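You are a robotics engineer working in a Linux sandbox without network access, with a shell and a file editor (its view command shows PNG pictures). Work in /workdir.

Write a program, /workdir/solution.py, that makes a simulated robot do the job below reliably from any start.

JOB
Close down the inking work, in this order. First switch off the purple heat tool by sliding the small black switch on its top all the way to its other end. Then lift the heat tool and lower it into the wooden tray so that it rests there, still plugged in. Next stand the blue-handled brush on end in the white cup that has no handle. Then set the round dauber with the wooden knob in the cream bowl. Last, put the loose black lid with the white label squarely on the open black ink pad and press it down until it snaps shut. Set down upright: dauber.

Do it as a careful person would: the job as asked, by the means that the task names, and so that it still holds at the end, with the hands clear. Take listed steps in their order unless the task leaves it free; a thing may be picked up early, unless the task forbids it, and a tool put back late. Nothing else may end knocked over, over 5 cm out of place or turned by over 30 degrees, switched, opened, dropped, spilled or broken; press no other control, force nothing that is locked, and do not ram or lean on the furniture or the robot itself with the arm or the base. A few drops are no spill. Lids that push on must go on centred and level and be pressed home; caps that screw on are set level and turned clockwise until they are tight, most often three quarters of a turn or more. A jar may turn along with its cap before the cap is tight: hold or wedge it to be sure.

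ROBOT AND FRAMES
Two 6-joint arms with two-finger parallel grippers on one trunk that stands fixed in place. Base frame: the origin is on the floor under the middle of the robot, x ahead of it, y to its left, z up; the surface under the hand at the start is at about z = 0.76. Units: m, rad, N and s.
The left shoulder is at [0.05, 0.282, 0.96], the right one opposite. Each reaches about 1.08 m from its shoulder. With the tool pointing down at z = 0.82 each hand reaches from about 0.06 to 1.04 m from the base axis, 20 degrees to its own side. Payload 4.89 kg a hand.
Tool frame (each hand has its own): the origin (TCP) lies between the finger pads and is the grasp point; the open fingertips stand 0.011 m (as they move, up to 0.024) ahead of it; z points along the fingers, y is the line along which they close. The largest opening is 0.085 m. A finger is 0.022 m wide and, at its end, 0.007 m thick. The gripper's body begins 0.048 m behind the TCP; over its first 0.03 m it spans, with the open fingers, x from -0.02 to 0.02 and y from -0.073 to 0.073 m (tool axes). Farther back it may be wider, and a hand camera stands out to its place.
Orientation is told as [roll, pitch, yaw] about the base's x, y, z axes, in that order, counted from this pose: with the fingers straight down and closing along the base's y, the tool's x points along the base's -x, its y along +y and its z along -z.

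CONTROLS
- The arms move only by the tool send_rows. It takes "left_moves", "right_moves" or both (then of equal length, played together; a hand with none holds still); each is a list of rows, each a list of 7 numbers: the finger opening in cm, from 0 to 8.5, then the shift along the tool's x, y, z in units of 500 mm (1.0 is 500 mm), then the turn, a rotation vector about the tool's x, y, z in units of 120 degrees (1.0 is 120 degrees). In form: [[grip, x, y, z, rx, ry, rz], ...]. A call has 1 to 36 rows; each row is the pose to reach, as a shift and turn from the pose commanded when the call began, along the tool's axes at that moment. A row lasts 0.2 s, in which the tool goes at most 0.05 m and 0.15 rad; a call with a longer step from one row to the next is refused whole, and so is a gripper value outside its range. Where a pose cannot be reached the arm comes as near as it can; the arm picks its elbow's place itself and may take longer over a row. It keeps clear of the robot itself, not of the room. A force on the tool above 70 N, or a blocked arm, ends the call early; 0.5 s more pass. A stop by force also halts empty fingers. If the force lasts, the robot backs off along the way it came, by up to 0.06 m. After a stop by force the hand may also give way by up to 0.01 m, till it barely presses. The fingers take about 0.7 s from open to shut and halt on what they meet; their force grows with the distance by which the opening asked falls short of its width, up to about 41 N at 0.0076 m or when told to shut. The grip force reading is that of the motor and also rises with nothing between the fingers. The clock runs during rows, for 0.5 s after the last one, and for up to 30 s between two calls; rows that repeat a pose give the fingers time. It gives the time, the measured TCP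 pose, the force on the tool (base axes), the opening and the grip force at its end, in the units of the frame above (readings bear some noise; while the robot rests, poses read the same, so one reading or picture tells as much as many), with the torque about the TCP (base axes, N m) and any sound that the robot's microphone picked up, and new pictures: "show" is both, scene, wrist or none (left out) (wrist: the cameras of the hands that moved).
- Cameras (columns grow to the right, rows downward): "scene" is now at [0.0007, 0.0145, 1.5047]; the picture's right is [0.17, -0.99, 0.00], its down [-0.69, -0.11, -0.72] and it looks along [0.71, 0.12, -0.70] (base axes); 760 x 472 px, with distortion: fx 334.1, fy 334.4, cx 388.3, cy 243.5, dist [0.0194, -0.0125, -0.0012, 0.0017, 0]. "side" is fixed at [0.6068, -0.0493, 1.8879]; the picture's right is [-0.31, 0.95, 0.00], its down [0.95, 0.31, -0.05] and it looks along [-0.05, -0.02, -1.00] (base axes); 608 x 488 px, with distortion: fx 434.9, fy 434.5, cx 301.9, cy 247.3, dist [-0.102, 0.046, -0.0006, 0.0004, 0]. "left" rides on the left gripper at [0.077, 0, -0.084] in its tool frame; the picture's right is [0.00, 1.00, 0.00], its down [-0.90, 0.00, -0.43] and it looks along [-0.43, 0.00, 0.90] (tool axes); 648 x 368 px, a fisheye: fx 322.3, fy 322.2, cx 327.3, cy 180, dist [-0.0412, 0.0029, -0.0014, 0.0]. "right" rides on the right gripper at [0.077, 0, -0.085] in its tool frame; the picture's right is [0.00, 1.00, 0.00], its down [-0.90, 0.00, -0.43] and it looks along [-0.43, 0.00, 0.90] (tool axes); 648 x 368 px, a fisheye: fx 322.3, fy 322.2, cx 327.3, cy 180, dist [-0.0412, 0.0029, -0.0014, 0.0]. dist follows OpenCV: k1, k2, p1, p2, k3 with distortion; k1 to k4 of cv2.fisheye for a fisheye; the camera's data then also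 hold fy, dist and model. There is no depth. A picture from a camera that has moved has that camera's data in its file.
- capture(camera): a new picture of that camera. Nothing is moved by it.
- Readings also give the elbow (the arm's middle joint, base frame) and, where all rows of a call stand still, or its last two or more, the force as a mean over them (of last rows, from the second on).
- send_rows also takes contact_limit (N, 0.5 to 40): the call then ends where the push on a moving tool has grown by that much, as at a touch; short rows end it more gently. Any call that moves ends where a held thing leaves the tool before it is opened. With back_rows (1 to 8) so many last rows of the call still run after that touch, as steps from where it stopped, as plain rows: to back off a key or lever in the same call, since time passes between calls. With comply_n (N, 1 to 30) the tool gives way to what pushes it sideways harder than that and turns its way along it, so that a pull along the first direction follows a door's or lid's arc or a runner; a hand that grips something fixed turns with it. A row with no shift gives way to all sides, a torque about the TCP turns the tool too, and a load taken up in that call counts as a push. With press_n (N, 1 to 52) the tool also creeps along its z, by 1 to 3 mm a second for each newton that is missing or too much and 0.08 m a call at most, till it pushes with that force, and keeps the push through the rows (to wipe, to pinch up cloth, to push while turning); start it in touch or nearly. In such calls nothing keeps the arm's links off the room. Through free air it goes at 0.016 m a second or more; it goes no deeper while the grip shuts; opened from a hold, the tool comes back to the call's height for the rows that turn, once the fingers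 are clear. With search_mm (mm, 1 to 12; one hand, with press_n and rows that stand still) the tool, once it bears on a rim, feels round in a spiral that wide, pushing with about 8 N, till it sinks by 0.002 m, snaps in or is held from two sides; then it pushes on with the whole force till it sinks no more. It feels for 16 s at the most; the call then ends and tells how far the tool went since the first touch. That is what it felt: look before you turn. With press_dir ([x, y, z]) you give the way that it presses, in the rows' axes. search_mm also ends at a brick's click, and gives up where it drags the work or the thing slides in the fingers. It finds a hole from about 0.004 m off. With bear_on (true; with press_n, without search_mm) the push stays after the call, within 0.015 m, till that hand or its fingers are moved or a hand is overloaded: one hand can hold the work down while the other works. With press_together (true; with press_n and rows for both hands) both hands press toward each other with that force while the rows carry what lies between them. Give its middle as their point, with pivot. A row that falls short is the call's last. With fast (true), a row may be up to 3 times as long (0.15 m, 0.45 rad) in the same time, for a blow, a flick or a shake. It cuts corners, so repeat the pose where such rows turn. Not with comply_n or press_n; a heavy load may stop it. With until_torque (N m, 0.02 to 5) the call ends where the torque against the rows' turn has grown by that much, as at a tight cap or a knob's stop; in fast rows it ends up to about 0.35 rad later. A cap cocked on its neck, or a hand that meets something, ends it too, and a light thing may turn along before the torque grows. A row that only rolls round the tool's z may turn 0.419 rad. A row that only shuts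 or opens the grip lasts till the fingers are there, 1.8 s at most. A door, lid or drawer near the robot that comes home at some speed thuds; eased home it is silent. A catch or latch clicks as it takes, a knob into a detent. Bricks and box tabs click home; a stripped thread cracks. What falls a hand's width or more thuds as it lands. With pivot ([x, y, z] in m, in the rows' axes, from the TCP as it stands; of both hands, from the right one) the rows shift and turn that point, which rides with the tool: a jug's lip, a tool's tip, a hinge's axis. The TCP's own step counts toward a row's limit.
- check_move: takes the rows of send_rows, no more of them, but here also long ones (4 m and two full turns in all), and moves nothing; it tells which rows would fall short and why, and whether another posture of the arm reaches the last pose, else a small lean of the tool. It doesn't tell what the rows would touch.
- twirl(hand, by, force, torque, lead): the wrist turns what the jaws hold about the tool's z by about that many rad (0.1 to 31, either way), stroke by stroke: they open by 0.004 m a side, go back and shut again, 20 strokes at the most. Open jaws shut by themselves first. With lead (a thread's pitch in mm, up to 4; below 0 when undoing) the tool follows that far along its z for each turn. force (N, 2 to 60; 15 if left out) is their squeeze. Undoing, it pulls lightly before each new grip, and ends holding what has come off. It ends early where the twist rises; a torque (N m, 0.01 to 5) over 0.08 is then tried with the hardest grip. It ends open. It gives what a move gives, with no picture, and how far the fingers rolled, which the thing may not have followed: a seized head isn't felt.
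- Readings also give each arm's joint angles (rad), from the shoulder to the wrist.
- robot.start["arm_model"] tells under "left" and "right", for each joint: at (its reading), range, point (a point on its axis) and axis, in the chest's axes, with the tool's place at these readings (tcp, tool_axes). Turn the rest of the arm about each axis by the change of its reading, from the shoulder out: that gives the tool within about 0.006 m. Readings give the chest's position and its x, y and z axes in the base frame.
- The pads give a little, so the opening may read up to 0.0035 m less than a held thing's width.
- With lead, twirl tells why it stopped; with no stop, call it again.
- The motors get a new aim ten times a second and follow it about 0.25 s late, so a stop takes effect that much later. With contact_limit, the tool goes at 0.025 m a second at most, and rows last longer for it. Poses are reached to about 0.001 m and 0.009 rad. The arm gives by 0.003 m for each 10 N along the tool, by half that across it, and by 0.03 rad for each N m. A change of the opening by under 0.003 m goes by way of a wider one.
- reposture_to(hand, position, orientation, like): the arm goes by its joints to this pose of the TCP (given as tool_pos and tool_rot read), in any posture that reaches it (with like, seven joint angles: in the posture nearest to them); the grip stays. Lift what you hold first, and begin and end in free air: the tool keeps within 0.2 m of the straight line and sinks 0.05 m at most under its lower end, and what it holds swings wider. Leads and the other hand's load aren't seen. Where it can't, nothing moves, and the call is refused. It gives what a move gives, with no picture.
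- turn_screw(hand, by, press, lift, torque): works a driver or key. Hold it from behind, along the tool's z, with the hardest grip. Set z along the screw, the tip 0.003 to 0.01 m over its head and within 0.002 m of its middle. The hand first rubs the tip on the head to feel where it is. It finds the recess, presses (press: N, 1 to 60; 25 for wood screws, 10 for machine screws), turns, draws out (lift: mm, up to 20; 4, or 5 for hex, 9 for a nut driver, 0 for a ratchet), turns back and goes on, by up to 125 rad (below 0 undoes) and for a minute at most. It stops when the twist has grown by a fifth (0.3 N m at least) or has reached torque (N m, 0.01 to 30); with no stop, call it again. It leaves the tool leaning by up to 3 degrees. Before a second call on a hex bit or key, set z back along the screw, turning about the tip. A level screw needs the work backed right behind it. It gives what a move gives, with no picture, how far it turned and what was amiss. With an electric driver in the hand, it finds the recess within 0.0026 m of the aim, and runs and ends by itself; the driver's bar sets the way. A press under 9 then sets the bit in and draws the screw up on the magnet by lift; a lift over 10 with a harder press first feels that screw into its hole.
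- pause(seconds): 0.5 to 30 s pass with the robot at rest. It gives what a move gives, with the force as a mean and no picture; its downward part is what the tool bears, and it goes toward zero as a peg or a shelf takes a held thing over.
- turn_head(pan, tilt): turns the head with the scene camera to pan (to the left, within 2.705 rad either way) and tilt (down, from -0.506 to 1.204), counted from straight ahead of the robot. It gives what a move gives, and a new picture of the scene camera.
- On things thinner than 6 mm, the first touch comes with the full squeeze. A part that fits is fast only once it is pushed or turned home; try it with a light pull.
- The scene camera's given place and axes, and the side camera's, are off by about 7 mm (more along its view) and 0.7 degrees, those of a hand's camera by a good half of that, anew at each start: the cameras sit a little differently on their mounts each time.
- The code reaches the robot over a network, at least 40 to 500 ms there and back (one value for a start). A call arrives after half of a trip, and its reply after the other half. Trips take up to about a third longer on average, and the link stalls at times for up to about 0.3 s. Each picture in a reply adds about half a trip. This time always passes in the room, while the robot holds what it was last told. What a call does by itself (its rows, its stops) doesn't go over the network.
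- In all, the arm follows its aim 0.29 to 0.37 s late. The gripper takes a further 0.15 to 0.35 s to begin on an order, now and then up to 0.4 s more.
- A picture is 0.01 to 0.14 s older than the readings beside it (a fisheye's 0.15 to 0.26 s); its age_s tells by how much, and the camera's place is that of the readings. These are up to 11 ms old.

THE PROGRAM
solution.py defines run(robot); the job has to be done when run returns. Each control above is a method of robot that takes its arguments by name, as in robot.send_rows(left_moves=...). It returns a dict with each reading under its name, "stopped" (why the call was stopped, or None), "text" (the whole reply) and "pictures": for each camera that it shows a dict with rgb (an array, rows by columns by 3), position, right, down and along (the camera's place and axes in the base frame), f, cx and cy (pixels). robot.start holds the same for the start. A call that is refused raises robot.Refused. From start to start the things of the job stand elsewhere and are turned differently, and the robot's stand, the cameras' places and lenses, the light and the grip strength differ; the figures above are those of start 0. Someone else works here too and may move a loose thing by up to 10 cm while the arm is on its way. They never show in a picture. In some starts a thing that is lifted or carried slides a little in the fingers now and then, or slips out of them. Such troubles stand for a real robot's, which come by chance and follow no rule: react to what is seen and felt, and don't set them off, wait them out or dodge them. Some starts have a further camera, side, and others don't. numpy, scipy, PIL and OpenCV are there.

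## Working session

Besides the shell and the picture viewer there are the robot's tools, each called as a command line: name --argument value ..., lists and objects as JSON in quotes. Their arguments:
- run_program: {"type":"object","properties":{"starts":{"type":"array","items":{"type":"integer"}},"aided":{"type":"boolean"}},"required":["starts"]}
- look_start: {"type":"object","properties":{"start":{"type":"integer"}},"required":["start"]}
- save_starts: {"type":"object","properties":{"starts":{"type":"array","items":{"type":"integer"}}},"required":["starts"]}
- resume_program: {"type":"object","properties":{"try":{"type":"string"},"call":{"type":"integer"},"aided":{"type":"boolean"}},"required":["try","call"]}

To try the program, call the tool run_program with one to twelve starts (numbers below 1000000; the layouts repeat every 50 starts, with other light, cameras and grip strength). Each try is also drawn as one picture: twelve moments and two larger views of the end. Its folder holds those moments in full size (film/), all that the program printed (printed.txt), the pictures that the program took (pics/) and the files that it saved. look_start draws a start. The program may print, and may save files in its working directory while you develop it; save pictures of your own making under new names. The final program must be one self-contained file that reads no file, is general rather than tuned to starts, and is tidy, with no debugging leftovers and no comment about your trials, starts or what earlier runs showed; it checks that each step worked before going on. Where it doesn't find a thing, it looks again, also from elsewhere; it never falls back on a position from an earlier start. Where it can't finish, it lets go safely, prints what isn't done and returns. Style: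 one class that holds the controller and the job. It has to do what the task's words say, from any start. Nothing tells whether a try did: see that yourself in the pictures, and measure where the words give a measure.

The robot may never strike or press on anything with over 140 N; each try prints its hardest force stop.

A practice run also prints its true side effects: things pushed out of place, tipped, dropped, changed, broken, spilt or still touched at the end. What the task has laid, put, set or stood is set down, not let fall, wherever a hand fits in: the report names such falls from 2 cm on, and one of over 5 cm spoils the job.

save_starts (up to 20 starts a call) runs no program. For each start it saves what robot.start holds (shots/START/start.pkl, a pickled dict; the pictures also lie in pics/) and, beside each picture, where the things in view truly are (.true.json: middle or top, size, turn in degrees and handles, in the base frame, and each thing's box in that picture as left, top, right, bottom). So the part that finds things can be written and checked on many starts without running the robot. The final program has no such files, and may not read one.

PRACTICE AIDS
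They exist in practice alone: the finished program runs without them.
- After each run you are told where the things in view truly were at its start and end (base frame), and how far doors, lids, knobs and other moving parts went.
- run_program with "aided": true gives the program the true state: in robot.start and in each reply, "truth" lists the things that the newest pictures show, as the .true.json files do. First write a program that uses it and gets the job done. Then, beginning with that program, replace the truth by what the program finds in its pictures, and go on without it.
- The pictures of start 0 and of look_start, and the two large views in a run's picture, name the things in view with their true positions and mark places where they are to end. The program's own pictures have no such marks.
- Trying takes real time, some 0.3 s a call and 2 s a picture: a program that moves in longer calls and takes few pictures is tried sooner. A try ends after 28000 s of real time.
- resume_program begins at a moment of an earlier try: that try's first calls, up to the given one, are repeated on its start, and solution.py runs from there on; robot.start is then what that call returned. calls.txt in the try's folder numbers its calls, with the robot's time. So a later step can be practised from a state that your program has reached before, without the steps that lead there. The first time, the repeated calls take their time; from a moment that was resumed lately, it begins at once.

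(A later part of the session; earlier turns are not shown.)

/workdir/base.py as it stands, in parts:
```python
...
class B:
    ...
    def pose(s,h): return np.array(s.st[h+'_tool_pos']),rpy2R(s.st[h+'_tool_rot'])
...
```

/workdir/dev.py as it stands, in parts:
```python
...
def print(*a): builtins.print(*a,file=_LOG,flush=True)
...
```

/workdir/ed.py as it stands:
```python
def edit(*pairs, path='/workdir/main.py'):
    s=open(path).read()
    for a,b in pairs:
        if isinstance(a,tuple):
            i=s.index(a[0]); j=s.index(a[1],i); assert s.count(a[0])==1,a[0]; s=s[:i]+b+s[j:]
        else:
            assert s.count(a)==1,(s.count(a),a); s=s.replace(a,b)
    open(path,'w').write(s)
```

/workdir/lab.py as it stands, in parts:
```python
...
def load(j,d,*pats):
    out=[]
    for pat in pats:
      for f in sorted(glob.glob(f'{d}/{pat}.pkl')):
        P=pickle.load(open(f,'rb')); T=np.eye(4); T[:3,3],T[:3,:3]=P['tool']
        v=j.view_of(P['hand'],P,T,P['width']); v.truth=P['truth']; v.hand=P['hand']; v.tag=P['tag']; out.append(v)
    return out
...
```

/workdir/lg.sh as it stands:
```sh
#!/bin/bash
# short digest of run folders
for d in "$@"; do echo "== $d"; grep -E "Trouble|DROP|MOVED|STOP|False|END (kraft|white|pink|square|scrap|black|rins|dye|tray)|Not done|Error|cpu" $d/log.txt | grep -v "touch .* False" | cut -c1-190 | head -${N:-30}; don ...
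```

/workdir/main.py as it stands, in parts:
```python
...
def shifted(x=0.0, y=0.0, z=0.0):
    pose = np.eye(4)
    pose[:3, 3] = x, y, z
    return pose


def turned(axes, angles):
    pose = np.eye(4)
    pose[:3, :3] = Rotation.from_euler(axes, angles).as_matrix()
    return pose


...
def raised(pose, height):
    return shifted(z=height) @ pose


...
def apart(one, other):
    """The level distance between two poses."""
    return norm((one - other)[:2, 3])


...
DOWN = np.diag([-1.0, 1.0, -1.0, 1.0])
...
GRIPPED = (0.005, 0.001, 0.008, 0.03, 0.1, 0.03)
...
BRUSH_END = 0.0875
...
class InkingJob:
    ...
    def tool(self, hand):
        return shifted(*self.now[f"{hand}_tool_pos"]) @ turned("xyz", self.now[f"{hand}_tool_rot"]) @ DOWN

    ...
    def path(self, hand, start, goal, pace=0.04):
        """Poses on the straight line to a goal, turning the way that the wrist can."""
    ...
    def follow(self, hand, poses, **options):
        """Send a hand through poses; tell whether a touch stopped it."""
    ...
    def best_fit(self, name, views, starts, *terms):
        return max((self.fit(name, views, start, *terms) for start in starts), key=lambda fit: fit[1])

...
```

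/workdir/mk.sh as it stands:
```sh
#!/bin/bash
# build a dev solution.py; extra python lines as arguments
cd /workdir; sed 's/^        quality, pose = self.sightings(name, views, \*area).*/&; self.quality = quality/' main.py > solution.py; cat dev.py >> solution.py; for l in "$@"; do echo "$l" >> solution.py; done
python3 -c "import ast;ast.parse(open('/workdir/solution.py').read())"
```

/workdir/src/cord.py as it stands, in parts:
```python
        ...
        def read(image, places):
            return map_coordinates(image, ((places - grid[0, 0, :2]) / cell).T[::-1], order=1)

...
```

run_program --starts '[301,305,310,311,328]' --aided true

```text
start 301: the program ran to its end; ended at 237 s after 133 calls; force stops 0; side effects: none; picture: runs/043_start301/film.png
truly, at the start (base frame, m): heat tool switch middle [0.796, -0.243, 0.82], slid to 0.012 (shut 0.0, open 0.012); heat tool middle [0.796, -0.244, 0.788], turned 83.0 degrees; tray for finished cards middle [0.57, -0.202, 0.773], turned -164.0 degrees; wash brush middle [0.578, -0.028, 0.765], turned 2.0 degrees; rinsing cup middle [0.572, 0.098, 0.8], turned -2.0 degrees; ink dauber middle [0.81, 0.191, 0.814], turned -90.0 degrees; dye bowl middle [0.413, 0.179, 0.782], turned -86.0 degrees; black ink pad middle [0.81, 0.191, 0.771], turned -74.0 degrees; square acrylic block middle [0.702, 0.178, 0.77], turned -77.0 degrees; long lettering stamp middle [0.702, 0.178, 0.764], turned 103.0 degrees; pink ledger card middle [0.766, 0.383, 0.763], turned -82.0 degrees; white tag middle [0.69, -0.26, 0.76], turned -96.0 degrees; heat tool cord middle [0.689, -0.37, 0.766]; scrap paper sheet middle [0.806, 0.422, 0.763]; kraft backing card middle [0.685, -0.4, 0.76], turned -86.0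 degrees; ink pad lid middle [0.72, -0.04, 0.766], turned -90.0 degrees
truly, at the end (base frame, m): heat tool switch middle [0.575, -0.201, 0.826], slid to -0.0 (shut 0.0, open 0.012); heat tool middle [0.562, -0.204, 0.794], turned 17.0 degrees; tray for finished cards middle [0.569, -0.203, 0.773], turned -164.0 degrees; wash brush middle [0.578, -0.028, 0.765], turned 2.0 degrees; rinsing cup middle [0.572, 0.098, 0.8], turned -2.0 degrees; ink dauber middle [0.81, 0.191, 0.814], turned -90.0 degrees; dye bowl middle [0.413, 0.179, 0.782], turned -86.0 degrees; black ink pad middle [0.81, 0.191, 0.771], turned -74.0 degrees; heat tool cord middle [0.591, -0.419, 0.766]; kraft backing card middle [0.654, -0.403, 0.76], turned -69.0 degrees
truly, parts that move: heat tool switch slides from 0 (shut) to 12 (open) mm: 12 at the start, -0 to 12 on the way, -0 at the end

start 305: the program ran to its end; ended at 260 s after 136 calls; force stops 0; side effects: none; picture: runs/043_start305/film.png
truly, at the start (base frame, m): heat tool switch middle [0.762, -0.228, 0.82], slid to 0.012 (shut 0.0, open 0.012); heat tool middle [0.761, -0.228, 0.788], turned 42.0 degrees; tray for finished cards middle [0.503, -0.098, 0.772], turned -135.0 degrees; wash brush middle [0.35, 0.308, 0.765], turned -90.0 degrees; rinsing cup middle [0.517, 0.23, 0.8], turned -174.0 degrees; ink dauber middle [0.76, 0.241, 0.814], turned -90.0 degrees; dye bowl middle [0.432, 0.417, 0.782], turned -83.0 degrees; black ink pad middle [0.76, 0.241, 0.771], turned -74.0 degrees; white tag middle [0.64, -0.21, 0.76], turned -96.0 degrees; square acrylic block middle [0.652, 0.228, 0.77], turned -77.0 degrees; heat tool cord middle [0.665, -0.336, 0.765]; long lettering stamp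 middle [0.652, 0.228, 0.764], turned 103.0 degrees; heat tool plug middle [0.795, -0.423, 0.835], turned 180.0 degrees; kraft backing card middle [0.635, -0.35, 0.76], turned -86.0 degrees; pink ledger card middle [0.716, 0.433, 0.763], turned -82.0 degrees; wooden stamp middle [0.85, -0.095, 0.772], turned -10.0 degrees
truly, at the end (base frame, m): heat tool switch middle [0.504, -0.105, 0.827], slid to 0.0 (shut 0.0, open 0.012); heat tool middle [0.512, -0.094, 0.795], turned -136.0 degrees; tray for finished cards middle [0.503, -0.098, 0.772], turned -135.0 degrees; wash brush middle [0.35, 0.308, 0.765], turned -90.0 degrees; rinsing cup middle [0.517, 0.23, 0.8], turned -174.0 degrees; ink dauber middle [0.76, 0.241, 0.814], turned -90.0 degrees; dye bowl middle [0.432, 0.417, 0.782], turned -83.0 degrees; black ink pad middle [0.76, 0.241, 0.771], turned -74.0 degrees; heat tool cord middle [0.493, -0.303, 0.778]; kraft backing card middle [0.603, -0.343, 0.76], turned -77.0 degrees
truly, parts that move: heat tool switch slides from 0 (shut) to 12 (open) mm: 12 at the start, -0 to 12 on the way, 0 at the end

start 310: the program ran to its end; ended at 268 s after 155 calls; force stops 0; side effects: none; picture: runs/043_start310/film.png
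truly, at the start (base frame, m): heat tool switch middle [0.873, -0.411, 0.82], slid to 0.012 (shut 0.0, open 0.012); heat tool middle [0.872, -0.411, 0.788], turned 29.0 degrees; tray for finished cards middle [0.63, -0.185, 0.772], turned 85.0 degrees; wash brush middle [0.587, 0.1, 0.765], turned 111.0 degrees; rinsing cup middle [0.463, -0.101, 0.8], turned 63.0 degrees; ink dauber middle [0.86, 0.141, 0.814], turned -90.0 degrees; dye bowl middle [0.528, 0.298, 0.782], turned 85.0 degrees; black ink pad middle [0.86, 0.141, 0.771], turned -74.0 degrees; white tag middle [0.74, -0.31, 0.76], turned -96.0 degrees; kraft backing card middle [0.735, -0.45, 0.76], turned -86.0 degrees; square acrylic block middle [0.752, 0.128, 0.77], turned -77.0 degrees; long lettering stamp middle [0.752, 0.128, 0.764], turned 103.0 degrees; heat tool cord middle [0.769, -0.478, 0.765]; heat tool plug middle [0.895, -0.523, 0.835], turned 180.0 degrees; ink pad lid middle [0.77, -0.09, 0.766], turned -90.0 degrees
truly, at the end (base frame, m): heat tool switch middle [0.642, -0.197, 0.826], slid to 0.0 (shut 0.0, open 0.012); heat tool middle [0.641, -0.184, 0.794], turned -86.0 degrees; tray for finished cards middle [0.642, -0.191, 0.772], turned 93.0 degrees; wash brush middle [0.587, 0.1, 0.765], turned 111.0 degrees; rinsing cup middle [0.463, -0.101, 0.8], turned 63.0 degrees; ink dauber middle [0.86, 0.141, 0.814], turned -90.0 degrees; dye bowl middle [0.528, 0.298, 0.782], turned 85.0 degrees; black ink pad middle [0.86, 0.141, 0.771], turned -74.0 degrees; heat tool cord middle [0.624, -0.476, 0.768]
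truly, parts that move: heat tool switch slides from 0 (shut) to 12 (open) mm: 12 at the start, -0 to 12 on the way, 0 at the end

start 311: the program ran to its end; ended at 303 s after 154 calls; force stops 0; side effects: none; picture: runs/043_start311/film.png
truly, at the start (base frame, m): heat tool switch middle [0.825, -0.349, 0.82], slid to 0.012 (shut 0.0, open 0.012); heat tool middle [0.824, -0.35, 0.788], turned 12.0 degrees; tray for finished cards middle [0.454, -0.179, 0.772], turned 98.0 degrees; wash brush middle [0.414, 0.108, 0.765], turned -114.0 degrees; rinsing cup middle [0.551, 0.03, 0.8], turned -8.0 degrees; ink dauber middle [0.81, 0.191, 0.814], turned -90.0 degrees; dye bowl middle [0.444, 0.36, 0.782], turned -146.0 degrees; black ink pad middle [0.81, 0.191, 0.771], turned -74.0 degrees; square acrylic block middle [0.702, 0.178, 0.77], turned -77.0 degrees; long lettering stamp middle [0.702, 0.178, 0.764], turned 103.0 degrees; kraft backing card middle [0.685, -0.4, 0.76], turned -86.0 degrees; white tag middle [0.69, -0.26, 0.76], turned -96.0 degrees; heat tool cord middle [0.713, -0.432, 0.766]; heat tool plug middle [0.845, -0.473, 0.835], turned 180.0 degrees
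truly, at the end (base frame, m): heat tool switch middle [0.459, -0.18, 0.827], slid to 0.0 (shut 0.0, open 0.012); heat tool middle [0.454, -0.168, 0.795], turned -81.0 degrees; tray for finished cards middle [0.454, -0.178, 0.772], turned 98.0 degrees; wash brush middle [0.414, 0.108, 0.765], turned -114.0 degrees; rinsing cup middle [0.551, 0.03, 0.8], turned -8.0 degrees; ink dauber middle [0.81, 0.191, 0.814], turned -90.0 degrees; dye bowl middle [0.444, 0.36, 0.782], turned -146.0 degrees; black ink pad middle [0.81, 0.191, 0.771], turned -74.0 degrees; heat tool cord middle [0.537, -0.409, 0.783]; kraft backing card middle [0.663, -0.405, 0.76], turned -94.0 degrees
truly, parts that move: heat tool switch slides from 0 (shut) to 12 (open) mm: 12 at the start, -0 to 12 on the way, 0 at the end

start 328: the program ran to its end; ended at 274 s after 155 calls; force stops 0; side effects: none; picture: runs/043_start328/film.png
truly, at the start (base frame, m): heat tool switch middle [0.874, -0.366, 0.82], slid to 0.012 (shut 0.0, open 0.012); heat tool middle [0.874, -0.366, 0.788], turned 46.0 degrees; tray for finished cards middle [0.574, -0.226, 0.772], turned 146.0 degrees; wash brush middle [0.514, 0.114, 0.765], turned 159.0 degrees; rinsing cup middle [0.569, -0.032, 0.8], turned -77.0 degrees; ink dauber middle [0.859, 0.141, 0.814], turned -90.0 degrees; dye bowl middle [0.635, 0.292, 0.782], turned -28.0 degrees; black ink pad middle [0.859, 0.141, 0.771], turned -74.0 degrees; kraft backing card middle [0.735, -0.45, 0.76], turned -86.0 degrees; heat tool cord middle [0.77, -0.45, 0.765]; white tag middle [0.74, -0.31, 0.76], turned -96.0 degrees; heat tool plug middle [0.895, -0.523, 0.835], turned -180.0 degrees; square acrylic block middle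 [0.752, 0.129, 0.77], turned -77.0 degrees; long lettering stamp middle [0.752, 0.129, 0.764], turned 103.0 degrees
truly, at the end (base frame, m): heat tool switch middle [0.58, -0.228, 0.826], slid to 0.0 (shut 0.0, open 0.012); heat tool middle [0.569, -0.22, 0.794], turned -33.0 degrees; tray for finished cards middle [0.574, -0.226, 0.772], turned 146.0 degrees; wash brush middle [0.514, 0.114, 0.765], turned 159.0 degrees; rinsing cup middle [0.569, -0.032, 0.8], turned -77.0 degrees; ink dauber middle [0.859, 0.141, 0.814], turned -90.0 degrees; dye bowl middle [0.635, 0.292, 0.782], turned -28.0 degrees; black ink pad middle [0.859, 0.141, 0.771], turned -74.0 degrees; heat tool cord middle [0.622, -0.501, 0.766]
truly, parts that move: heat tool switch slides from 0 (shut) to 12 (open) mm: 12 at the start, -0 to 12 on the way, 0 at the end
```

```bash
cd /workdir && N=24 ./lg.sh runs/043_start*
```

```text
== runs/043_start301
   MOVED kraft backing card [0.685, -0.4, 0.76] -86.0 -> [0.654, -0.402, 0.76] -69.0 0
   31 c132 are_papers_home-survey track card False 0.94 err [-0.5  1.2  0. ] 1.4 tilt 0
END kraft backing card moved 31 turned 17 [0.654, -0.403, 0.76] 0 
cpu 15 t 236.7 pics 32
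== runs/043_start305
   MOVED kraft backing card [0.635, -0.35, 0.76] -86.0 -> [0.603, -0.343, 0.76] -77.0 0
   31 c135 are_papers_home-survey track card False 0.28 err [26.1  5.4  0. ] -2.5 tilt 0
END kraft backing card moved 33 turned 9 [0.603, -0.343, 0.76] 0 
cpu 15 t 260.0 pics 32
== runs/043_start310
   MOVED kraft backing card [0.735, -0.45, 0.76] -86.0 -> [0.676, -0.432, 0.76] -90.0 0
   31 c134 are_papers_home-survey track card False 0.32 err [41.  -1.3  0. ] -0.9 tilt 0
   MOVED heat tool [0.63, -0.178, 0.794] -93.0 -> [0.638, -0.182, 0.794] -88.0 1
   MOVED tray for finished cards [0.63, -0.185, 0.772] 86.0 -> [0.638, -0.189, 0.772] 91.0 0
   MOVED kraft backing card [0.676, -0.431, 0.76] -90.0 -> [0.701, -0.437, 0.76] -89.0 0
   press False [-1.8, 0.7, 6.3] [-0.2  0.3 -0.5] 0.07
   36 c154 are_papers_home-survey track card False 0.35 err [39.7  0.2  0. ] 1.2 tilt 0
END tray for finished cards moved 13 turned 8 [0.642, -0.191, 0.772] 0 
END kraft backing card moved 35 turned 3 [0.702, -0.437, 0.76] 0 
cpu 15 t 267.6 pics 37
== runs/043_start311
   MOVED kraft backing card [0.685, -0.4, 0.76] -86.0 -> [0.584, -0.404, 0.76] -112.0 0
   31 c133 are_papers_home-survey track card False 0.05 err [103.3   6.1   0. ] 26.7 tilt 0
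   MOVED kraft backing card [0.584, -0.404, 0.76] -112.0 -> [0.663, -0.405, 0.76] -94.0 0
   press False [-2.2, -0.1, 5.0] [ 0.2 -0.   0. ] 0.07
   36 c153 are_papers_home-survey track card False 0.88 err [1.6 1.9 0. ] -0.2 tilt 0
END kraft backing card moved 23 turned 8 [0.663, -0.405, 0.76] 0 
cpu 15 t 302.6 pics 37
== runs/043_start328
   MOVED kraft backing card [0.735, -0.45, 0.76] -86.0 -> [0.693, -0.466, 0.76] -80.0 0
   31 c134 are_papers_home-survey track card False 0.22 err [49.   5.7  0. ] -6.2 tilt 0
   MOVED kraft backing card [0.693, -0.466, 0.76] -80.0 -> [0.719, -0.456, 0.76] -84.0 0
   press False [-1.7, -0.3, 2.8] [-0.2  0.1 -0.2] 0.045
   36 c154 are_papers_home-survey track card False 1.0 err [0.9 1.7 0. ] 0.0 tilt 0
END kraft backing card moved 17 turned 2 [0.719, -0.456, 0.76] 0 
cpu 16 t 274.1 pics 37
```

```bash
cd /workdir && ./mk.sh "SKIP=('stand_brush','set_dauber','close_pad')" "DROP={'heat tool':(0.15,0.9,0)}"
```

```text
(no output)
```

run_program --starts '[302,304,307,313,316,320]' --aided true

```text
start 302: the program ran to its end; ended at 337 s after 184 calls; force stops 0; side effects: none; picture: runs/044_start302/film.png
truly, at the start (base frame, m): heat tool switch middle [0.805, -0.321, 0.82], slid to 0.012 (shut 0.0, open 0.012); heat tool middle [0.804, -0.321, 0.788], turned 11.0 degrees; tray for finished cards middle [0.545, -0.072, 0.772], turned -61.0 degrees; wash brush middle [0.649, 0.126, 0.765], turned 172.0 degrees; rinsing cup middle [0.411, 0.199, 0.8], turned -81.0 degrees; ink dauber middle [0.809, 0.241, 0.814], turned -90.0 degrees; dye bowl middle [0.603, 0.537, 0.782], turned -87.0 degrees; black ink pad middle [0.809, 0.241, 0.771], turned -74.0 degrees; square acrylic block middle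 [0.702, 0.229, 0.77], turned -77.0 degrees; long lettering stamp middle [0.702, 0.229, 0.764], turned 103.0 degrees; white tag middle [0.69, -0.21, 0.76], turned -96.0 degrees; ink pad lid middle [0.72, 0.01, 0.766], turned -90.0 degrees
truly, at the end (base frame, m): heat tool switch middle [0.548, -0.077, 0.826], slid to -0.0 (shut 0.0, open 0.012); heat tool middle [0.542, -0.065, 0.794], turned -61.0 degrees; tray for finished cards middle [0.545, -0.072, 0.772], turned -61.0 degrees; wash brush middle [0.649, 0.126, 0.765], turned 172.0 degrees; rinsing cup middle [0.411, 0.199, 0.8], turned -81.0 degrees; ink dauber middle [0.809, 0.241, 0.814], turned -90.0 degrees; dye bowl middle [0.603, 0.537, 0.782], turned -87.0 degrees; black ink pad middle [0.809, 0.241, 0.771], turned -74.0 degrees; heat tool cord middle [0.546, -0.385, 0.767]
truly, parts that move: heat tool switch slides from 0 (shut) to 12 (open) mm: 12 at the start, -0 to 12 on the way, -0 at the end

start 304: the program ran to its end; ended at 433 s after 205 calls; force stops 0; side effects: none; picture: runs/044_start304/film.png
truly, at the start (base frame, m): heat tool switch middle [0.844, -0.248, 0.82], slid to 0.012 (shut 0.0, open 0.012); heat tool middle [0.844, -0.248, 0.788], turned -53.0 degrees; tray for finished cards middle [0.641, -0.104, 0.772], turned 83.0 degrees; wash brush middle [0.504, 0.117, 0.765], turned -25.0 degrees; rinsing cup middle [0.488, -0.02, 0.8], turned 157.0 degrees; ink dauber middle [0.86, 0.241, 0.814], turned -90.0 degrees; dye bowl middle [0.561, 0.453, 0.782], turned -161.0 degrees; black ink pad middle [0.86, 0.241, 0.771], turned -74.0 degrees; white tag middle [0.74, -0.21, 0.76], turned -96.0 degrees; square acrylic block middle [0.752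, 0.228, 0.77], turned -77.0 degrees; long lettering stamp middle [0.752, 0.228, 0.764], turned 103.0 degrees; heat tool cord middle [0.684, -0.395, 0.765]; kraft backing card middle [0.735, -0.35, 0.76], turned -86.0 degrees; ink pad lid middle [0.77, 0.01, 0.766], turned -90.0 degrees; pink ledger card middle [0.816, 0.433, 0.763], turned -82.0 degrees
truly, at the end (base frame, m): heat tool switch middle [0.623, -0.104, 0.826], slid to -0.0 (shut 0.0, open 0.012); heat tool middle [0.626, -0.091, 0.794], turned -100.0 degrees; tray for finished cards middle [0.624, -0.097, 0.772], turned 80.0 degrees; wash brush middle [0.504, 0.117, 0.765], turned -25.0 degrees; rinsing cup middle [0.488, -0.02, 0.8], turned 157.0 degrees; ink dauber middle [0.86, 0.241, 0.814], turned -90.0 degrees; dye bowl middle [0.561, 0.453, 0.782], turned -161.0 degrees; black ink pad middle [0.86, 0.241, 0.771], turned -74.0 degrees; heat tool cord middle [0.56, -0.413, 0.76]
truly, parts that move: heat tool switch slides from 0 (shut) to 12 (open) mm: 12 at the start, -0 to 12 on the way, -0 at the end

start 307: the program ran to its end; ended at 392 s after 170 calls; force stops 0; side effects: none; picture: runs/044_start307/film.png
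truly, at the start (base frame, m): heat tool switch middle [0.919, -0.316, 0.82], slid to 0.012 (shut 0.0, open 0.012); heat tool middle [0.919, -0.317, 0.788], turned 88.0 degrees; tray for finished cards middle [0.553, -0.181, 0.772], turned -138.0 degrees; wash brush middle [0.487, 0.093, 0.765], turned 86.0 degrees; rinsing cup middle [0.648, -0.011, 0.8], turned 4.0 degrees; ink dauber middle [0.86, 0.191, 0.814], turned -90.0 degrees; dye bowl middle [0.487, 0.337, 0.782], turned 88.0 degrees; black ink pad middle [0.86, 0.191, 0.771], turned -74.0 degrees; square acrylic block middle [0.752, 0.178, 0.77], turned -77.0 degrees; long lettering stamp middle [0.752, 0.178, 0.764], turned 103.0 degrees
truly, at the end (base frame, m): heat tool switch middle [0.546, -0.178, 0.826], slid to 0.0 (shut 0.0, open 0.012); heat tool middle [0.555, -0.168, 0.794], turned -136.0 degrees; tray for finished cards middle [0.55, -0.174, 0.772], turned -135.0 degrees; wash brush middle [0.487, 0.093, 0.765], turned 86.0 degrees; rinsing cup middle [0.648, -0.011, 0.8], turned 4.0 degrees; ink dauber middle [0.86, 0.191, 0.814], turned -90.0 degrees; dye bowl middle [0.487, 0.337, 0.782], turned 88.0 degrees; black ink pad middle [0.86, 0.191, 0.771], turned -74.0 degrees; heat tool cord middle [0.615, -0.534, 0.722]
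truly, parts that move: heat tool switch slides from 0 (shut) to 12 (open) mm: 12 at the start, -0 to 12 on the way, 0 at the end

start 313: the program ran to its end; ended at 339 s after 186 calls; force stops 0; side effects: none; picture: runs/044_start313/film.png
truly, at the start (base frame, m): heat tool switch middle [0.84, -0.31, 0.82], slid to 0.012 (shut 0.0, open 0.012); heat tool middle [0.839, -0.309, 0.788], turned -77.0 degrees; tray for finished cards middle [0.556, -0.145, 0.772], turned -27.0 degrees; wash brush middle [0.474, 0.143, 0.765], turned 125.0 degrees; rinsing cup middle [0.626, 0.184, 0.8], turned 76.0 degrees; ink dauber middle [0.86, 0.191, 0.814], turned -90.0 degrees; dye bowl middle [0.518, 0.435, 0.782], turned 171.0 degrees; black ink pad middle [0.86, 0.191, 0.771], turned -74.0 degrees; square acrylic block middle [0.752, 0.178, 0.77], turned -77.0 degrees; long lettering stamp middle [0.752, 0.178, 0.764], turned 103.0 degrees; white tag middle [0.74, -0.26, 0.76], turned -96.0 degrees; heat tool cord middle [0.662, -0.454, 0.765]; kraft backing card middle [0.735, -0.4, 0.76], turned -86.0 degrees; pink ledger card middle [0.816, 0.383, 0.763], turned -82.0 degrees
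truly, at the end (base frame, m): heat tool switch middle [0.561, -0.148, 0.826], slid to 0.0002 (shut 0.0, open 0.012); heat tool middle [0.55, -0.142, 0.794], turned -27.0 degrees; tray for finished cards middle [0.556, -0.145, 0.772], turned -27.0 degrees; wash brush middle [0.474, 0.143, 0.765], turned 125.0 degrees; rinsing cup middle [0.626, 0.184, 0.8], turned 76.0 degrees; ink dauber middle [0.86, 0.191, 0.814], turned -90.0 degrees; dye bowl middle [0.518, 0.435, 0.782], turned 171.0 degrees; black ink pad middle [0.86, 0.191, 0.771], turned -74.0 degrees; heat tool cord middle [0.609, -0.417, 0.765]
truly, parts that move: heat tool switch slides from 0 (shut) to 12 (open) mm: 12 at the start, -0 to 12 on the way, 0.2 at the end

start 316: the program ran to its end; ended at 346 s after 180 calls; force stops 0; side effects: none; picture: runs/044_start316/film.png
truly, at the start (base frame, m): heat tool switch middle [0.804, -0.308, 0.82], slid to 0.012 (shut 0.0, open 0.012); heat tool middle [0.804, -0.309, 0.788], turned 87.0 degrees; tray for finished cards middle [0.475, -0.196, 0.772], turned -9.0 degrees; wash brush middle [0.435, 0.045, 0.765], turned -81.0 degrees; rinsing cup middle [0.529, 0.079, 0.8], turned -104.0 degrees; ink dauber middle [0.76, 0.191, 0.814], turned -90.0 degrees; dye bowl middle [0.488, 0.417, 0.782], turned -178.0 degrees; black ink pad middle [0.76, 0.191, 0.771], turned -74.0 degrees; square acrylic block middle [0.652, 0.178, 0.77], turned -77.0 degrees; white tag middle [0.64, -0.26, 0.76], turned -96.0 degrees; long lettering stamp middle [0.652, 0.178, 0.764], turned 103.0 degrees; heat tool cord middle [0.59, -0.359, 0.765]; ink pad lid middle [0.67, -0.04, 0.766], turned -90.0 degrees; kraft backing card middle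 [0.635, -0.4, 0.76], turned -86.0 degrees; pink ledger card middle [0.716, 0.383, 0.763], turned -82.0 degrees
truly, at the end (base frame, m): heat tool switch middle [0.473, -0.195, 0.828], slid to 0.0001 (shut 0.0, open 0.012); heat tool middle [0.485, -0.197, 0.796], turned 172.0 degrees; tray for finished cards middle [0.475, -0.196, 0.772], turned -9.0 degrees; wash brush middle [0.435, 0.045, 0.765], turned -81.0 degrees; rinsing cup middle [0.529, 0.079, 0.8], turned -104.0 degrees; ink dauber middle [0.76, 0.191, 0.814], turned -90.0 degrees; dye bowl middle [0.488, 0.417, 0.782], turned -178.0 degrees; black ink pad middle [0.76, 0.191, 0.771], turned -74.0 degrees; heat tool cord middle [0.445, -0.47, 0.737]; kraft backing card middle [0.635, -0.4, 0.76], turned -86.0 degrees
truly, parts that move: heat tool switch slides from 0 (shut) to 12 (open) mm: 12 at the start, -0 to 12 on the way, 0.1 at the end

start 320: the program ran to its end; ended at 383 s after 208 calls; force stops 0; side effects: none; picture: runs/044_start320/film.png
truly, at the start (base frame, m): heat tool switch middle [0.777, -0.223, 0.82], slid to 0.012 (shut 0.0, open 0.012); heat tool middle [0.776, -0.223, 0.788], turned -9.0 degrees; tray for finished cards middle [0.591, -0.128, 0.772], turned 91.0 degrees; wash brush middle [0.584, 0.187, 0.765], turned -142.0 degrees; rinsing cup middle [0.62, 0.057, 0.8], turned -90.0 degrees; ink dauber middle [0.86, 0.191, 0.814], turned -90.0 degrees; dye bowl middle [0.646, 0.43, 0.782], turned -58.0 degrees; black ink pad middle [0.86, 0.191, 0.771], turned -74.0 degrees; white tag middle [0.74, -0.26, 0.76], turned -96.0 degrees; square acrylic block middle [0.752, 0.178, 0.77], turned -77.0 degrees
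truly, at the end (base frame, m): heat tool switch middle [0.59, -0.138, 0.826], slid to -0.0 (shut 0.0, open 0.012); heat tool middle [0.59, -0.125, 0.794], turned -88.0 degrees; tray for finished cards middle [0.591, -0.132, 0.772], turned 91.0 degrees; wash brush middle [0.584, 0.187, 0.765], turned -142.0 degrees; rinsing cup middle [0.62, 0.057, 0.8], turned -90.0 degrees; ink dauber middle [0.86, 0.191, 0.814], turned -90.0 degrees; dye bowl middle [0.646, 0.43, 0.782], turned -58.0 degrees; black ink pad middle [0.86, 0.191, 0.771], turned -74.0 degrees; heat tool cord middle [0.585, -0.45, 0.765]
truly, parts that move: heat tool switch slides from 0 (shut) to 12 (open) mm: 12 at the start, -0 to 12 on the way, -0 at the end
```

```bash
cd /workdir && N=14 ./lg.sh runs/044_start*; grep -c ROLL runs/044*/log.txt
```

```text
== runs/044_start302
   MOVED kraft backing card [0.685, -0.35, 0.76] -86.0 -> [0.692, -0.344, 0.76] -84.0 0
   DROP heat tool 0.32 [ 792.5 -300.   927.4]
   MOVED kraft backing card [0.692, -0.344, 0.76] -84.0 -> [0.696, -0.321, 0.76] -83.0 0
Trouble: injected drop.
   27 c100 lift_tool-survey track heat tool False 0.13 err [-77.2 -76.    0. ] 23.8 tilt 0
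Trouble: the heat tool was not seen at its place.
   45 c183 are_papers_home-survey track card False 0.53 err [  1.9 -24.1   0. ] -0.8 tilt 0
END kraft backing card moved 35 turned 3 [0.699, -0.318, 0.76] 0 
cpu 21 t 336.6 pics 46
== runs/044_start304
   DROP heat tool 0.71 [ 729.7 -169.5  926.6]
   MOVED tray for finished cards [0.641, -0.104, 0.772] 83.0 -> [0.624, -0.098, 0.772] 80.0 0
Trouble: injected drop.
   27 c100 lift_tool-survey track heat tool False 0.2 err [-14.4  -7.8  -3. ] 49.5 tilt 3
Trouble: the heat tool was not seen at its place.
   34 c121 lift_tool-survey track tray False 0.93 err [ 1.6 -0.3  1. ] 0.3 tilt 0
Trouble: the tray was not seen at its place.
END tray for finished cards moved 18 turned 3 [0.624, -0.097, 0.772] 0 
cpu 24 t 432.9 pics 53
== runs/044_start307
   DROP heat tool 0.89 [ 607.3 -203.5  926.7]
   MOVED tray for finished cards [0.553, -0.181, 0.772] -138.0 -> [0.55, -0.174, 0.772] -135.0 0
Trouble: injected drop.
   25 c96 is_in_tray-look_at track heat tool False 0.13 err [-31.   68.5  -8. ] -127.4 tilt 14
END tray for finished cards moved 8 turned 3 [0.55, -0.174, 0.772] 0 
cpu 22 t 391.8 pics 41
== runs/044_start313
   DROP heat tool 0.39 [ 795.  -291.1  927.1]
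Trouble: injected drop.
   27 c102 lift_tool-survey track heat tool False 0.24 err [-65.7   3.1   0. ] 90.7 tilt 0
Trouble: the heat tool was not seen at its place.
cpu 24 t 338.8 pics 46
== runs/044_start316
   DROP heat tool 0.29 [ 790.3 -291.3  926.5]
   MOVED wooden stamp [0.85, -0.145, 0.772] -10.0 -> [0.851, -0.138, 0.772] -22.0 0
Trouble: injected drop.
   27 c98 lift_tool-survey track heat tool False 0.13 err [  0.5 -33.8   0. ] -87.3 tilt 0
Trouble: the heat tool was not seen at its place.
cpu 23 t 345.5 pics 46
== runs/044_start320
   DROP heat tool 0.79 [ 649.5 -160.4  926.2]
Trouble: injected drop.
   25 c94 is_in_tray-look_at track heat tool False 0.14 err [-59.   33.8 -19. ] 0.3 tilt 10
   25 c94 is_in_tray-look_at find heat tool False 0.36 
   29 c106 lift_tool-survey track heat tool False 0.15 err [-63.9  30.8 -19. ] -1.2 tilt 10
Trouble: the heat tool was not seen at its place.
   MOVED heat tool [0.59, -0.121, 0.794] -88.0 -> [0.59, -0.125, 0.794] -88.0 1
   MOVED tray for finished cards [0.591, -0.128, 0.772] 91.0 -> [0.591, -0.132, 0.772] 91.0 0
END tray for finished cards moved 4 turned 0 [0.591, -0.132, 0.772] 0 
cpu 22 t 383.0 pics 52
runs/044_start302/log.txt:3
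runs/044_start304/log.txt:4
runs/044_start307/log.txt:4
runs/044_start313/log.txt:3
runs/044_start316/log.txt:3
runs/044_start320/log.txt:3
```

```bash
cd /workdir && awk 'length>120{print FILENAME":"NR": "length": "$0}' main.py; python3 -m pyflakes main.py 2>&1 | head; grep -n "#" main.py | grep -v "# ---"; python3 - <<'E'
import ast,re
src=open('/workdir/main.py').read()
for n in ast.walk(ast.parse(src)):
    if isinstance(n,ast.FunctionDef) and len(re.findall(r'\b'+n.name+r'\b',src))<2: print('unused',n.name)
for m in set(re.findall(r'\b[A-Z][A-Z_]{2,}\b',src)):
    if len(re.findall(r'\b'+m+r'\b',src))<2: print('once',m)
E
```

```text
main.py:321: 127:             near = points[((points > others.min(axis=0) - (most, most, 1)) & (points < others.max(axis=0) + most)).all(axis=1)]
main.py:342: 130:         self.follow(hand, self.path(hand, self.tool(hand), end, 0.025 if self.load else 0.04) + self.path(hand, end, goal, 0.025))
main.py:354: 123:             cost += 0.02 * sum(np.exp(-apart(pose, other) / 0.01 - norm((pose - other)[:3, :3])) for other in self.blocked)
main.py:501: 128:         for x, y, yaw, pitch in ((0.5, 0.22, 0, 0.15), (0.68, 0.38, 1.6, -0.1), (0.82, 0.22, 0, -0.2), (0.68, 0.08, -1.6, 0.1)):
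main.py:690: 128:         slid, better = self.best_fit(self.load.name, [view], [raised(known, -0.005), raised(known, 0.005)], GRIPPED, 12.0, tool)
main.py:987: 132:             spot = shifted(z=CUP_FLOOR) @ turned("ZY", (yaw, 0.3 - np.pi / 2)) @ shifted(BRUSH_END) @ turned("z", np.pi * (end > 0))
main.py:1027: 122:         return [(shifted(z=0.053) @ turned("ZYZ", (below, -slant, flip)) @ DOWN @ shifted(z=-back), abs(slant - 1.1) / 50)
python3.13: No module named pyflakes
120:# How far a fit may shift a thing along x, y, z and turn it about them.
125:# A tone weighs log red, green and blue so that a part exceeds what is around it.
136:PLAIN = (1.0, 1.0, 1.0)  # An even patch that ends at the first edge, light or dark.
142:CARRY_LEVEL = TABLE + 0.17  # Clears the socket block beside the heat tool.
143:TIPPING_TWIST = 0.03  # The cord's torque from which the heat tool may roll off its feet.
144:CORD_WAY = -1.9  # The heading that leads the cord out of the tray away from the other things.
145:CORD_ZONE = (0.64, -0.34), (0.2, 0.18)  # Its middle and half its size.
146:CORD_SHADE = 0.2  # By how much the cord at least darkens the table, in log brightness.
607:            # Edges inside the outline count against a dark, even thing.
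623:                # It may lie on or lean against something else.
647:            # Carried about, it would sweep the table with its cord.
651:            # If it has not moved, the view that missed it was a poor one.
1036:                # A hand that holds the knob slantwise has no view of the bowl.
unused __init__
once ZYZ
once INTER_LINEAR
once TM_CCOEFF_NORMED
once TCP
once TM_CCORR
once XZY
once MORPH_CLOSE
```

```bash
cd /workdir && cat > e7.py <<'E'
from ed import edit
edit(
('''            near = points[((points > others.min(axis=0) - (most, most, 1)) & (points < others.max(axis=0) + most)).all(axis=1)]
''','''            low, high = others.min(axis=0) - (most, most, 1), others.max(axis=0) + most
            near = points[((points > low) & (points < high)).all(axis=1)]
'''),
('''        self.follow(hand, self.path(hand, self.tool(hand), end, 0.025 if self.load else 0.04) + self.path(hand, end, goal, 0.025))
''','''        across = self.path(hand, self.tool(hand), end, 0.025 if self.load else 0.04)
        self.follow(hand, across + self.path(hand, end, goal, 0.025))
'''),
('''            cost += 0.02 * sum(np.exp(-apart(pose, other) / 0.01 - norm((pose - other)[:3, :3])) for other in self.blocked)
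''','''            for other in self.blocked:
                cost += 0.02 * np.exp(-apart(pose, other) / 0.01 - norm((pose - other)[:3, :3]))
'''),
('''        for x, y, yaw, pitch in ((0.5, 0.22, 0, 0.15), (0.68, 0.38, 1.6, -0.1), (0.82, 0.22, 0, -0.2), (0.68, 0.08, -1.6, 0.1)):
''','''        for x, y, yaw, pitch in ((0.5, 0.22, 0, 0.15), (0.68, 0.38, 1.6, -0.1),
                                 (0.82, 0.22, 0, -0.2), (0.68, 0.08, -1.6, 0.1)):
'''),
('''        slid, better = self.best_fit(self.load.name, [view], [raised(known, -0.005), raised(known, 0.005)], GRIPPED, 12.0, tool)
''','''        starts = [raised(known, height) for height in (-0.005, 0.005)]
        slid, better = self.best_fit(self.load.name, [view], starts, GRIPPED, 12.0, tool)
'''),
('''        end = np.sign(self.load.pose[0, 0])
''','''        from_foot = shifted(BRUSH_END) @ turned("z", np.pi * (self.load.pose[0, 0] > 0))
'''),
('''@ shifted(BRUSH_END) @ turned("z", np.pi * (end > 0))
''','''@ from_foot
'''),
('''        return [(shifted(z=0.053) @ turned("ZYZ", (below, -slant, flip)) @ DOWN @ shifted(z=-back), abs(slant - 1.1) / 50)
''','''        return [(shifted(z=0.053) @ turned("ZYZ", (below, -slant, flip)) @ DOWN @ shifted(z=-back),
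                 abs(slant - 1.1) / 50)
'''),
('''        except (RuntimeError, self.robot.Refused) as trouble:''','''        except (RuntimeError, ValueError, self.robot.Refused) as trouble:'''),
)
E
python3 e7.py && awk 'length>120' main.py; cp main.py main_v8.py; cp main.py solution.py; python3 -c "import solution; print('ok')"; grep -n "truth\|open(\|pickle" solution.py
```

```text
ok
```

run_program --starts '[30,31,32,33,34]'

```text
start 30: the program ran to its end; ended at 431 s after 230 calls; force stops 0; side effects: none; picture: runs/045_start30/film.png
truly, at the start (base frame, m): heat tool switch middle [0.69, -0.243, 0.82], slid to 0.012 (shut 0.0, open 0.012); heat tool middle [0.69, -0.244, 0.788], turned 91.0 degrees; tray for finished cards middle [0.507, -0.117, 0.772], turned -7.0 degrees; wash brush middle [0.45, 0.124, 0.765], turned -159.0 degrees; rinsing cup middle [0.566, 0.02, 0.8], turned -166.0 degrees; ink dauber middle [0.76, 0.191, 0.814], turned -90.0 degrees; dye bowl middle [0.535, 0.375, 0.782], turned 27.0 degrees; black ink pad middle [0.76, 0.191, 0.771], turned -74.0 degrees; pink ledger card middle [0.716, 0.383, 0.763], turned -82.0 degrees; scrap paper sheet middle [0.756, 0.422, 0.763]; square acrylic block middle [0.652, 0.178, 0.77], turned -77.0 degrees; craft mat middle [0.849, 0.416, 0.761], turned -90.0 degrees; long lettering stamp middle [0.652, 0.178, 0.764], turned 103.0 degrees; heat tool cord middle [0.529, -0.328, 0.771]; white tag middle [0.64, -0.26, 0.76], turned -96.0 degrees; postcard lettering stamp middle [0.871, 0.203, 0.764], turned -165.0 degrees
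truly, at the end (base frame, m): heat tool switch middle [0.501, -0.117, 0.826], slid to 0.0 (shut 0.0, open 0.012); heat tool middle [0.514, -0.117, 0.794], turned 172.0 degrees; tray for finished cards middle [0.507, -0.117, 0.772], turned -7.0 degrees; wash brush middle [0.567, 0.049, 0.847], turned 88.0 degrees; rinsing cup middle [0.566, 0.02, 0.8], turned -166.0 degrees; ink dauber middle [0.537, 0.374, 0.802], turned -89.0 degrees; dye bowl middle [0.535, 0.375, 0.782], turned 27.0 degrees; black ink pad middle [0.76, 0.19, 0.771], turned -73.0 degrees; heat tool cord middle [0.421, -0.39, 0.741]; kraft backing card middle [0.635, -0.4, 0.76], turned -86.0 degrees
truly, parts that move: heat tool switch slides from 0 (shut) to 12 (open) mm: 12 at the start, -0 to 12 on the way, 0 at the end

start 31: the program ran to its end; ended at 399 s after 237 calls; force stops 0; side effects: dye bowl was pushed out of place; picture: runs/045_start31/film.png
truly, at the start (base frame, m): heat tool switch middle [0.751, -0.24, 0.82], slid to 0.012 (shut 0.0, open 0.012); heat tool middle [0.751, -0.239, 0.788], turned -104.0 degrees; tray for finished cards middle [0.551, -0.174, 0.772], turned -173.0 degrees; wash brush middle [0.466, 0.211, 0.765], turned 74.0 degrees; rinsing cup middle [0.619, 0.063, 0.8], turned -12.0 degrees; ink dauber middle [0.81, 0.191, 0.814], turned -90.0 degrees; dye bowl middle [0.503, 0.396, 0.782], turned 179.0 degrees; black ink pad middle [0.81, 0.191, 0.771], turned -74.0 degrees; square acrylic block middle [0.702, 0.178, 0.77], turned -77.0 degrees; long lettering stamp middle [0.702, 0.178, 0.764], turned 103.0 degrees; pink ledger card middle [0.766, 0.383, 0.763], turned -82.0 degrees; scrap paper sheet middle [0.806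, 0.422, 0.763]; white tag middle [0.69, -0.26, 0.76], turned -96.0 degrees; small monogram stamp middle [0.878, 0.151, 0.764], turned -106.0 degrees; ink pad lid middle [0.72, -0.04, 0.766], turned -90.0 degrees; postcard lettering stamp middle [0.921, 0.203, 0.764], turned -165.0 degrees
truly, at the end (base frame, m): heat tool switch middle [0.549, -0.169, 0.828], slid to 0.0 (shut 0.0, open 0.012); heat tool middle [0.562, -0.171, 0.796], turned -172.0 degrees; tray for finished cards middle [0.551, -0.174, 0.772], turned -173.0 degrees; wash brush middle [0.64, 0.083, 0.849], turned 46.0 degrees; rinsing cup middle [0.619, 0.063, 0.8], turned -12.0 degrees; ink dauber middle [0.463, 0.42, 0.802], turned -94.0 degrees; dye bowl middle [0.461, 0.428, 0.782], turned 175.0 degrees; black ink pad middle [0.806, 0.195, 0.771], turned -74.0 degrees; heat tool cord middle [0.486, -0.404, 0.762]
truly, parts that move: heat tool switch slides from 0 (shut) to 12 (open) mm: 12 at the start, -0 to 12 on the way, 0 at the end
Trouble: the bowl was not seen at its place.

start 32: the program ran to its end; ended at 478 s after 226 calls; force stops 0; side effects: none; picture: runs/045_start32/film.png
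truly, at the start (base frame, m): heat tool switch middle [0.757, -0.396, 0.82], slid to 0.012 (shut 0.0, open 0.012); heat tool middle [0.757, -0.395, 0.788], turned -98.0 degrees; tray for finished cards middle [0.592, -0.192, 0.773], turned -85.0 degrees; wash brush middle [0.42, -0.177, 0.765], turned 116.0 degrees; rinsing cup middle [0.458, 0.113, 0.8], turned -109.0 degrees; ink dauber middle [0.81, 0.141, 0.814], turned -90.0 degrees; dye bowl middle [0.56, 0.282, 0.782], turned 17.0 degrees; black ink pad middle [0.81, 0.141, 0.771], turned -74.0 degrees; kraft backing card middle [0.685, -0.45, 0.76], turned -86.0 degrees; white tag middle [0.69, -0.31, 0.76], turned -96.0 degrees; heat tool cord middle [0.592, -0.521, 0.765]; heat tool plug middle [0.845, -0.523, 0.835], turned 180.0 degrees; square acrylic block middle [0.702, 0.128, 0.77], turned -77.0 degrees; long lettering stamp middle [0.702, 0.128, 0.764], turned 103.0 degrees; task lamp plug middle [0.955, -0.523, 0.835], turned 180.0 degrees; ink pad lid middle [0.72, -0.09, 0.766], turned -90.0 degrees
truly, at the end (base frame, m): heat tool switch middle [0.593, -0.198, 0.827], slid to -0.0 (shut 0.0, open 0.012); heat tool middle [0.592, -0.184, 0.795], turned -85.0 degrees; tray for finished cards middle [0.592, -0.191, 0.773], turned -85.0 degrees; wash brush middle [0.486, 0.107, 0.848], turned -16.0 degrees; rinsing cup middle [0.458, 0.113, 0.8], turned -109.0 degrees; ink dauber middle [0.561, 0.283, 0.802], turned -90.0 degrees; dye bowl middle [0.56, 0.282, 0.782], turned 17.0 degrees; black ink pad middle [0.811, 0.141, 0.771], turned -74.0 degrees; heat tool cord middle [0.551, -0.477, 0.765]
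truly, parts that move: heat tool switch slides from 0 (shut) to 12 (open) mm: 12 at the start, -0 to 12 on the way, -0 at the end

start 33: the program ran to its end; ended at 419 s after 220 calls; force stops 0; side effects: none; picture: runs/045_start33/film.png
truly, at the start (base frame, m): heat tool switch middle [0.829, -0.253, 0.82], slid to 0.012 (shut 0.0, open 0.012); heat tool middle [0.829, -0.252, 0.788], turned -58.0 degrees; tray for finished cards middle [0.545, -0.071, 0.772], turned 62.0 degrees; wash brush middle [0.51, 0.217, 0.765], turned -19.0 degrees; rinsing cup middle [0.632, 0.124, 0.8], turned 102.0 degrees; ink dauber middle [0.86, 0.241, 0.814], turned -90.0 degrees; dye bowl middle [0.627, 0.373, 0.782], turned -104.0 degrees; black ink pad middle [0.86, 0.241, 0.771], turned -74.0 degrees; heat tool cord middle [0.674, -0.4, 0.765]; white tag middle [0.74, -0.21, 0.76], turned -96.0 degrees; kraft backing card middle [0.735, -0.35, 0.76], turned -86.0 degrees; square acrylic block middle [0.752, 0.228, 0.77], turned -77.0 degrees; long lettering stamp middle [0.752, 0.228, 0.764], turned 103.0 degrees; heat tool plug middle [0.895, -0.423, 0.835], turned 180.0 degrees
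truly, at the end (base frame, m): heat tool switch middle [0.542, -0.075, 0.826], slid to -0.0 (shut 0.0, open 0.012); heat tool middle [0.549, -0.064, 0.795], turned -118.0 degrees; tray for finished cards middle [0.545, -0.071, 0.772], turned 62.0 degrees; wash brush middle [0.657, 0.139, 0.848], turned 29.0 degrees; rinsing cup middle [0.632, 0.124, 0.8], turned 102.0 degrees; ink dauber middle [0.627, 0.372, 0.802], turned -90.0 degrees; dye bowl middle [0.627, 0.373, 0.782], turned -104.0 degrees; black ink pad middle [0.859, 0.24, 0.771], turned -74.0 degrees; heat tool cord middle [0.563, -0.426, 0.697]
truly, parts that move: heat tool switch slides from 0 (shut) to 12 (open) mm: 12 at the start, -0 to 12 on the way, -0 at the end

start 34: the program ran to its end; ended at 539 s after 278 calls; force stops 0; side effects: none; picture: runs/045_start34/film.png
truly, at the start (base frame, m): heat tool switch middle [0.853, -0.338, 0.82], slid to 0.012 (shut 0.0, open 0.012); heat tool middle [0.853, -0.339, 0.788], turned 47.0 degrees; tray for finished cards middle [0.603, -0.161, 0.772], turned 97.0 degrees; wash brush middle [0.55, 0.182, 0.765], turned 136.0 degrees; rinsing cup middle [0.457, -0.041, 0.8], turned -171.0 degrees; ink dauber middle [0.86, 0.141, 0.814], turned -90.0 degrees; dye bowl middle [0.587, 0.401, 0.782], turned 133.0 degrees; black ink pad middle [0.86, 0.141, 0.771], turned -74.0 degrees; square acrylic block middle [0.752, 0.128, 0.77], turned -77.0 degrees; long lettering stamp middle [0.752, 0.128, 0.764], turned 103.0 degrees; white tag middle [0.74, -0.31, 0.76], turned -96.0 degrees; pink ledger card middle [0.816, 0.333, 0.763], turned -82.0 degrees; heat tool cord middle [0.76, -0.438, 0.765]; kraft backing card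 middle [0.735, -0.45, 0.76], turned -86.0 degrees; ink pad lid middle [0.77, -0.09, 0.766], turned -90.0 degrees; scrap paper sheet middle [0.856, 0.372, 0.763]
truly, at the end (base frame, m): heat tool switch middle [0.607, -0.166, 0.826], slid to 0.0 (shut 0.0, open 0.012); heat tool middle [0.605, -0.153, 0.794], turned -82.0 degrees; tray for finished cards middle [0.603, -0.16, 0.772], turned 97.0 degrees; wash brush middle [0.482, -0.055, 0.849], turned -30.0 degrees; rinsing cup middle [0.457, -0.041, 0.8], turned -171.0 degrees; ink dauber middle [0.586, 0.401, 0.802], turned -90.0 degrees; dye bowl middle [0.587, 0.401, 0.782], turned 133.0 degrees; black ink pad middle [0.862, 0.14, 0.771], turned -74.0 degrees; heat tool cord middle [0.603, -0.475, 0.767]
truly, parts that move: heat tool switch slides from 0 (shut) to 12 (open) mm: 12 at the start, -0 to 12 on the way, 0 at the end
Trouble: the lid does not snap shut.
```

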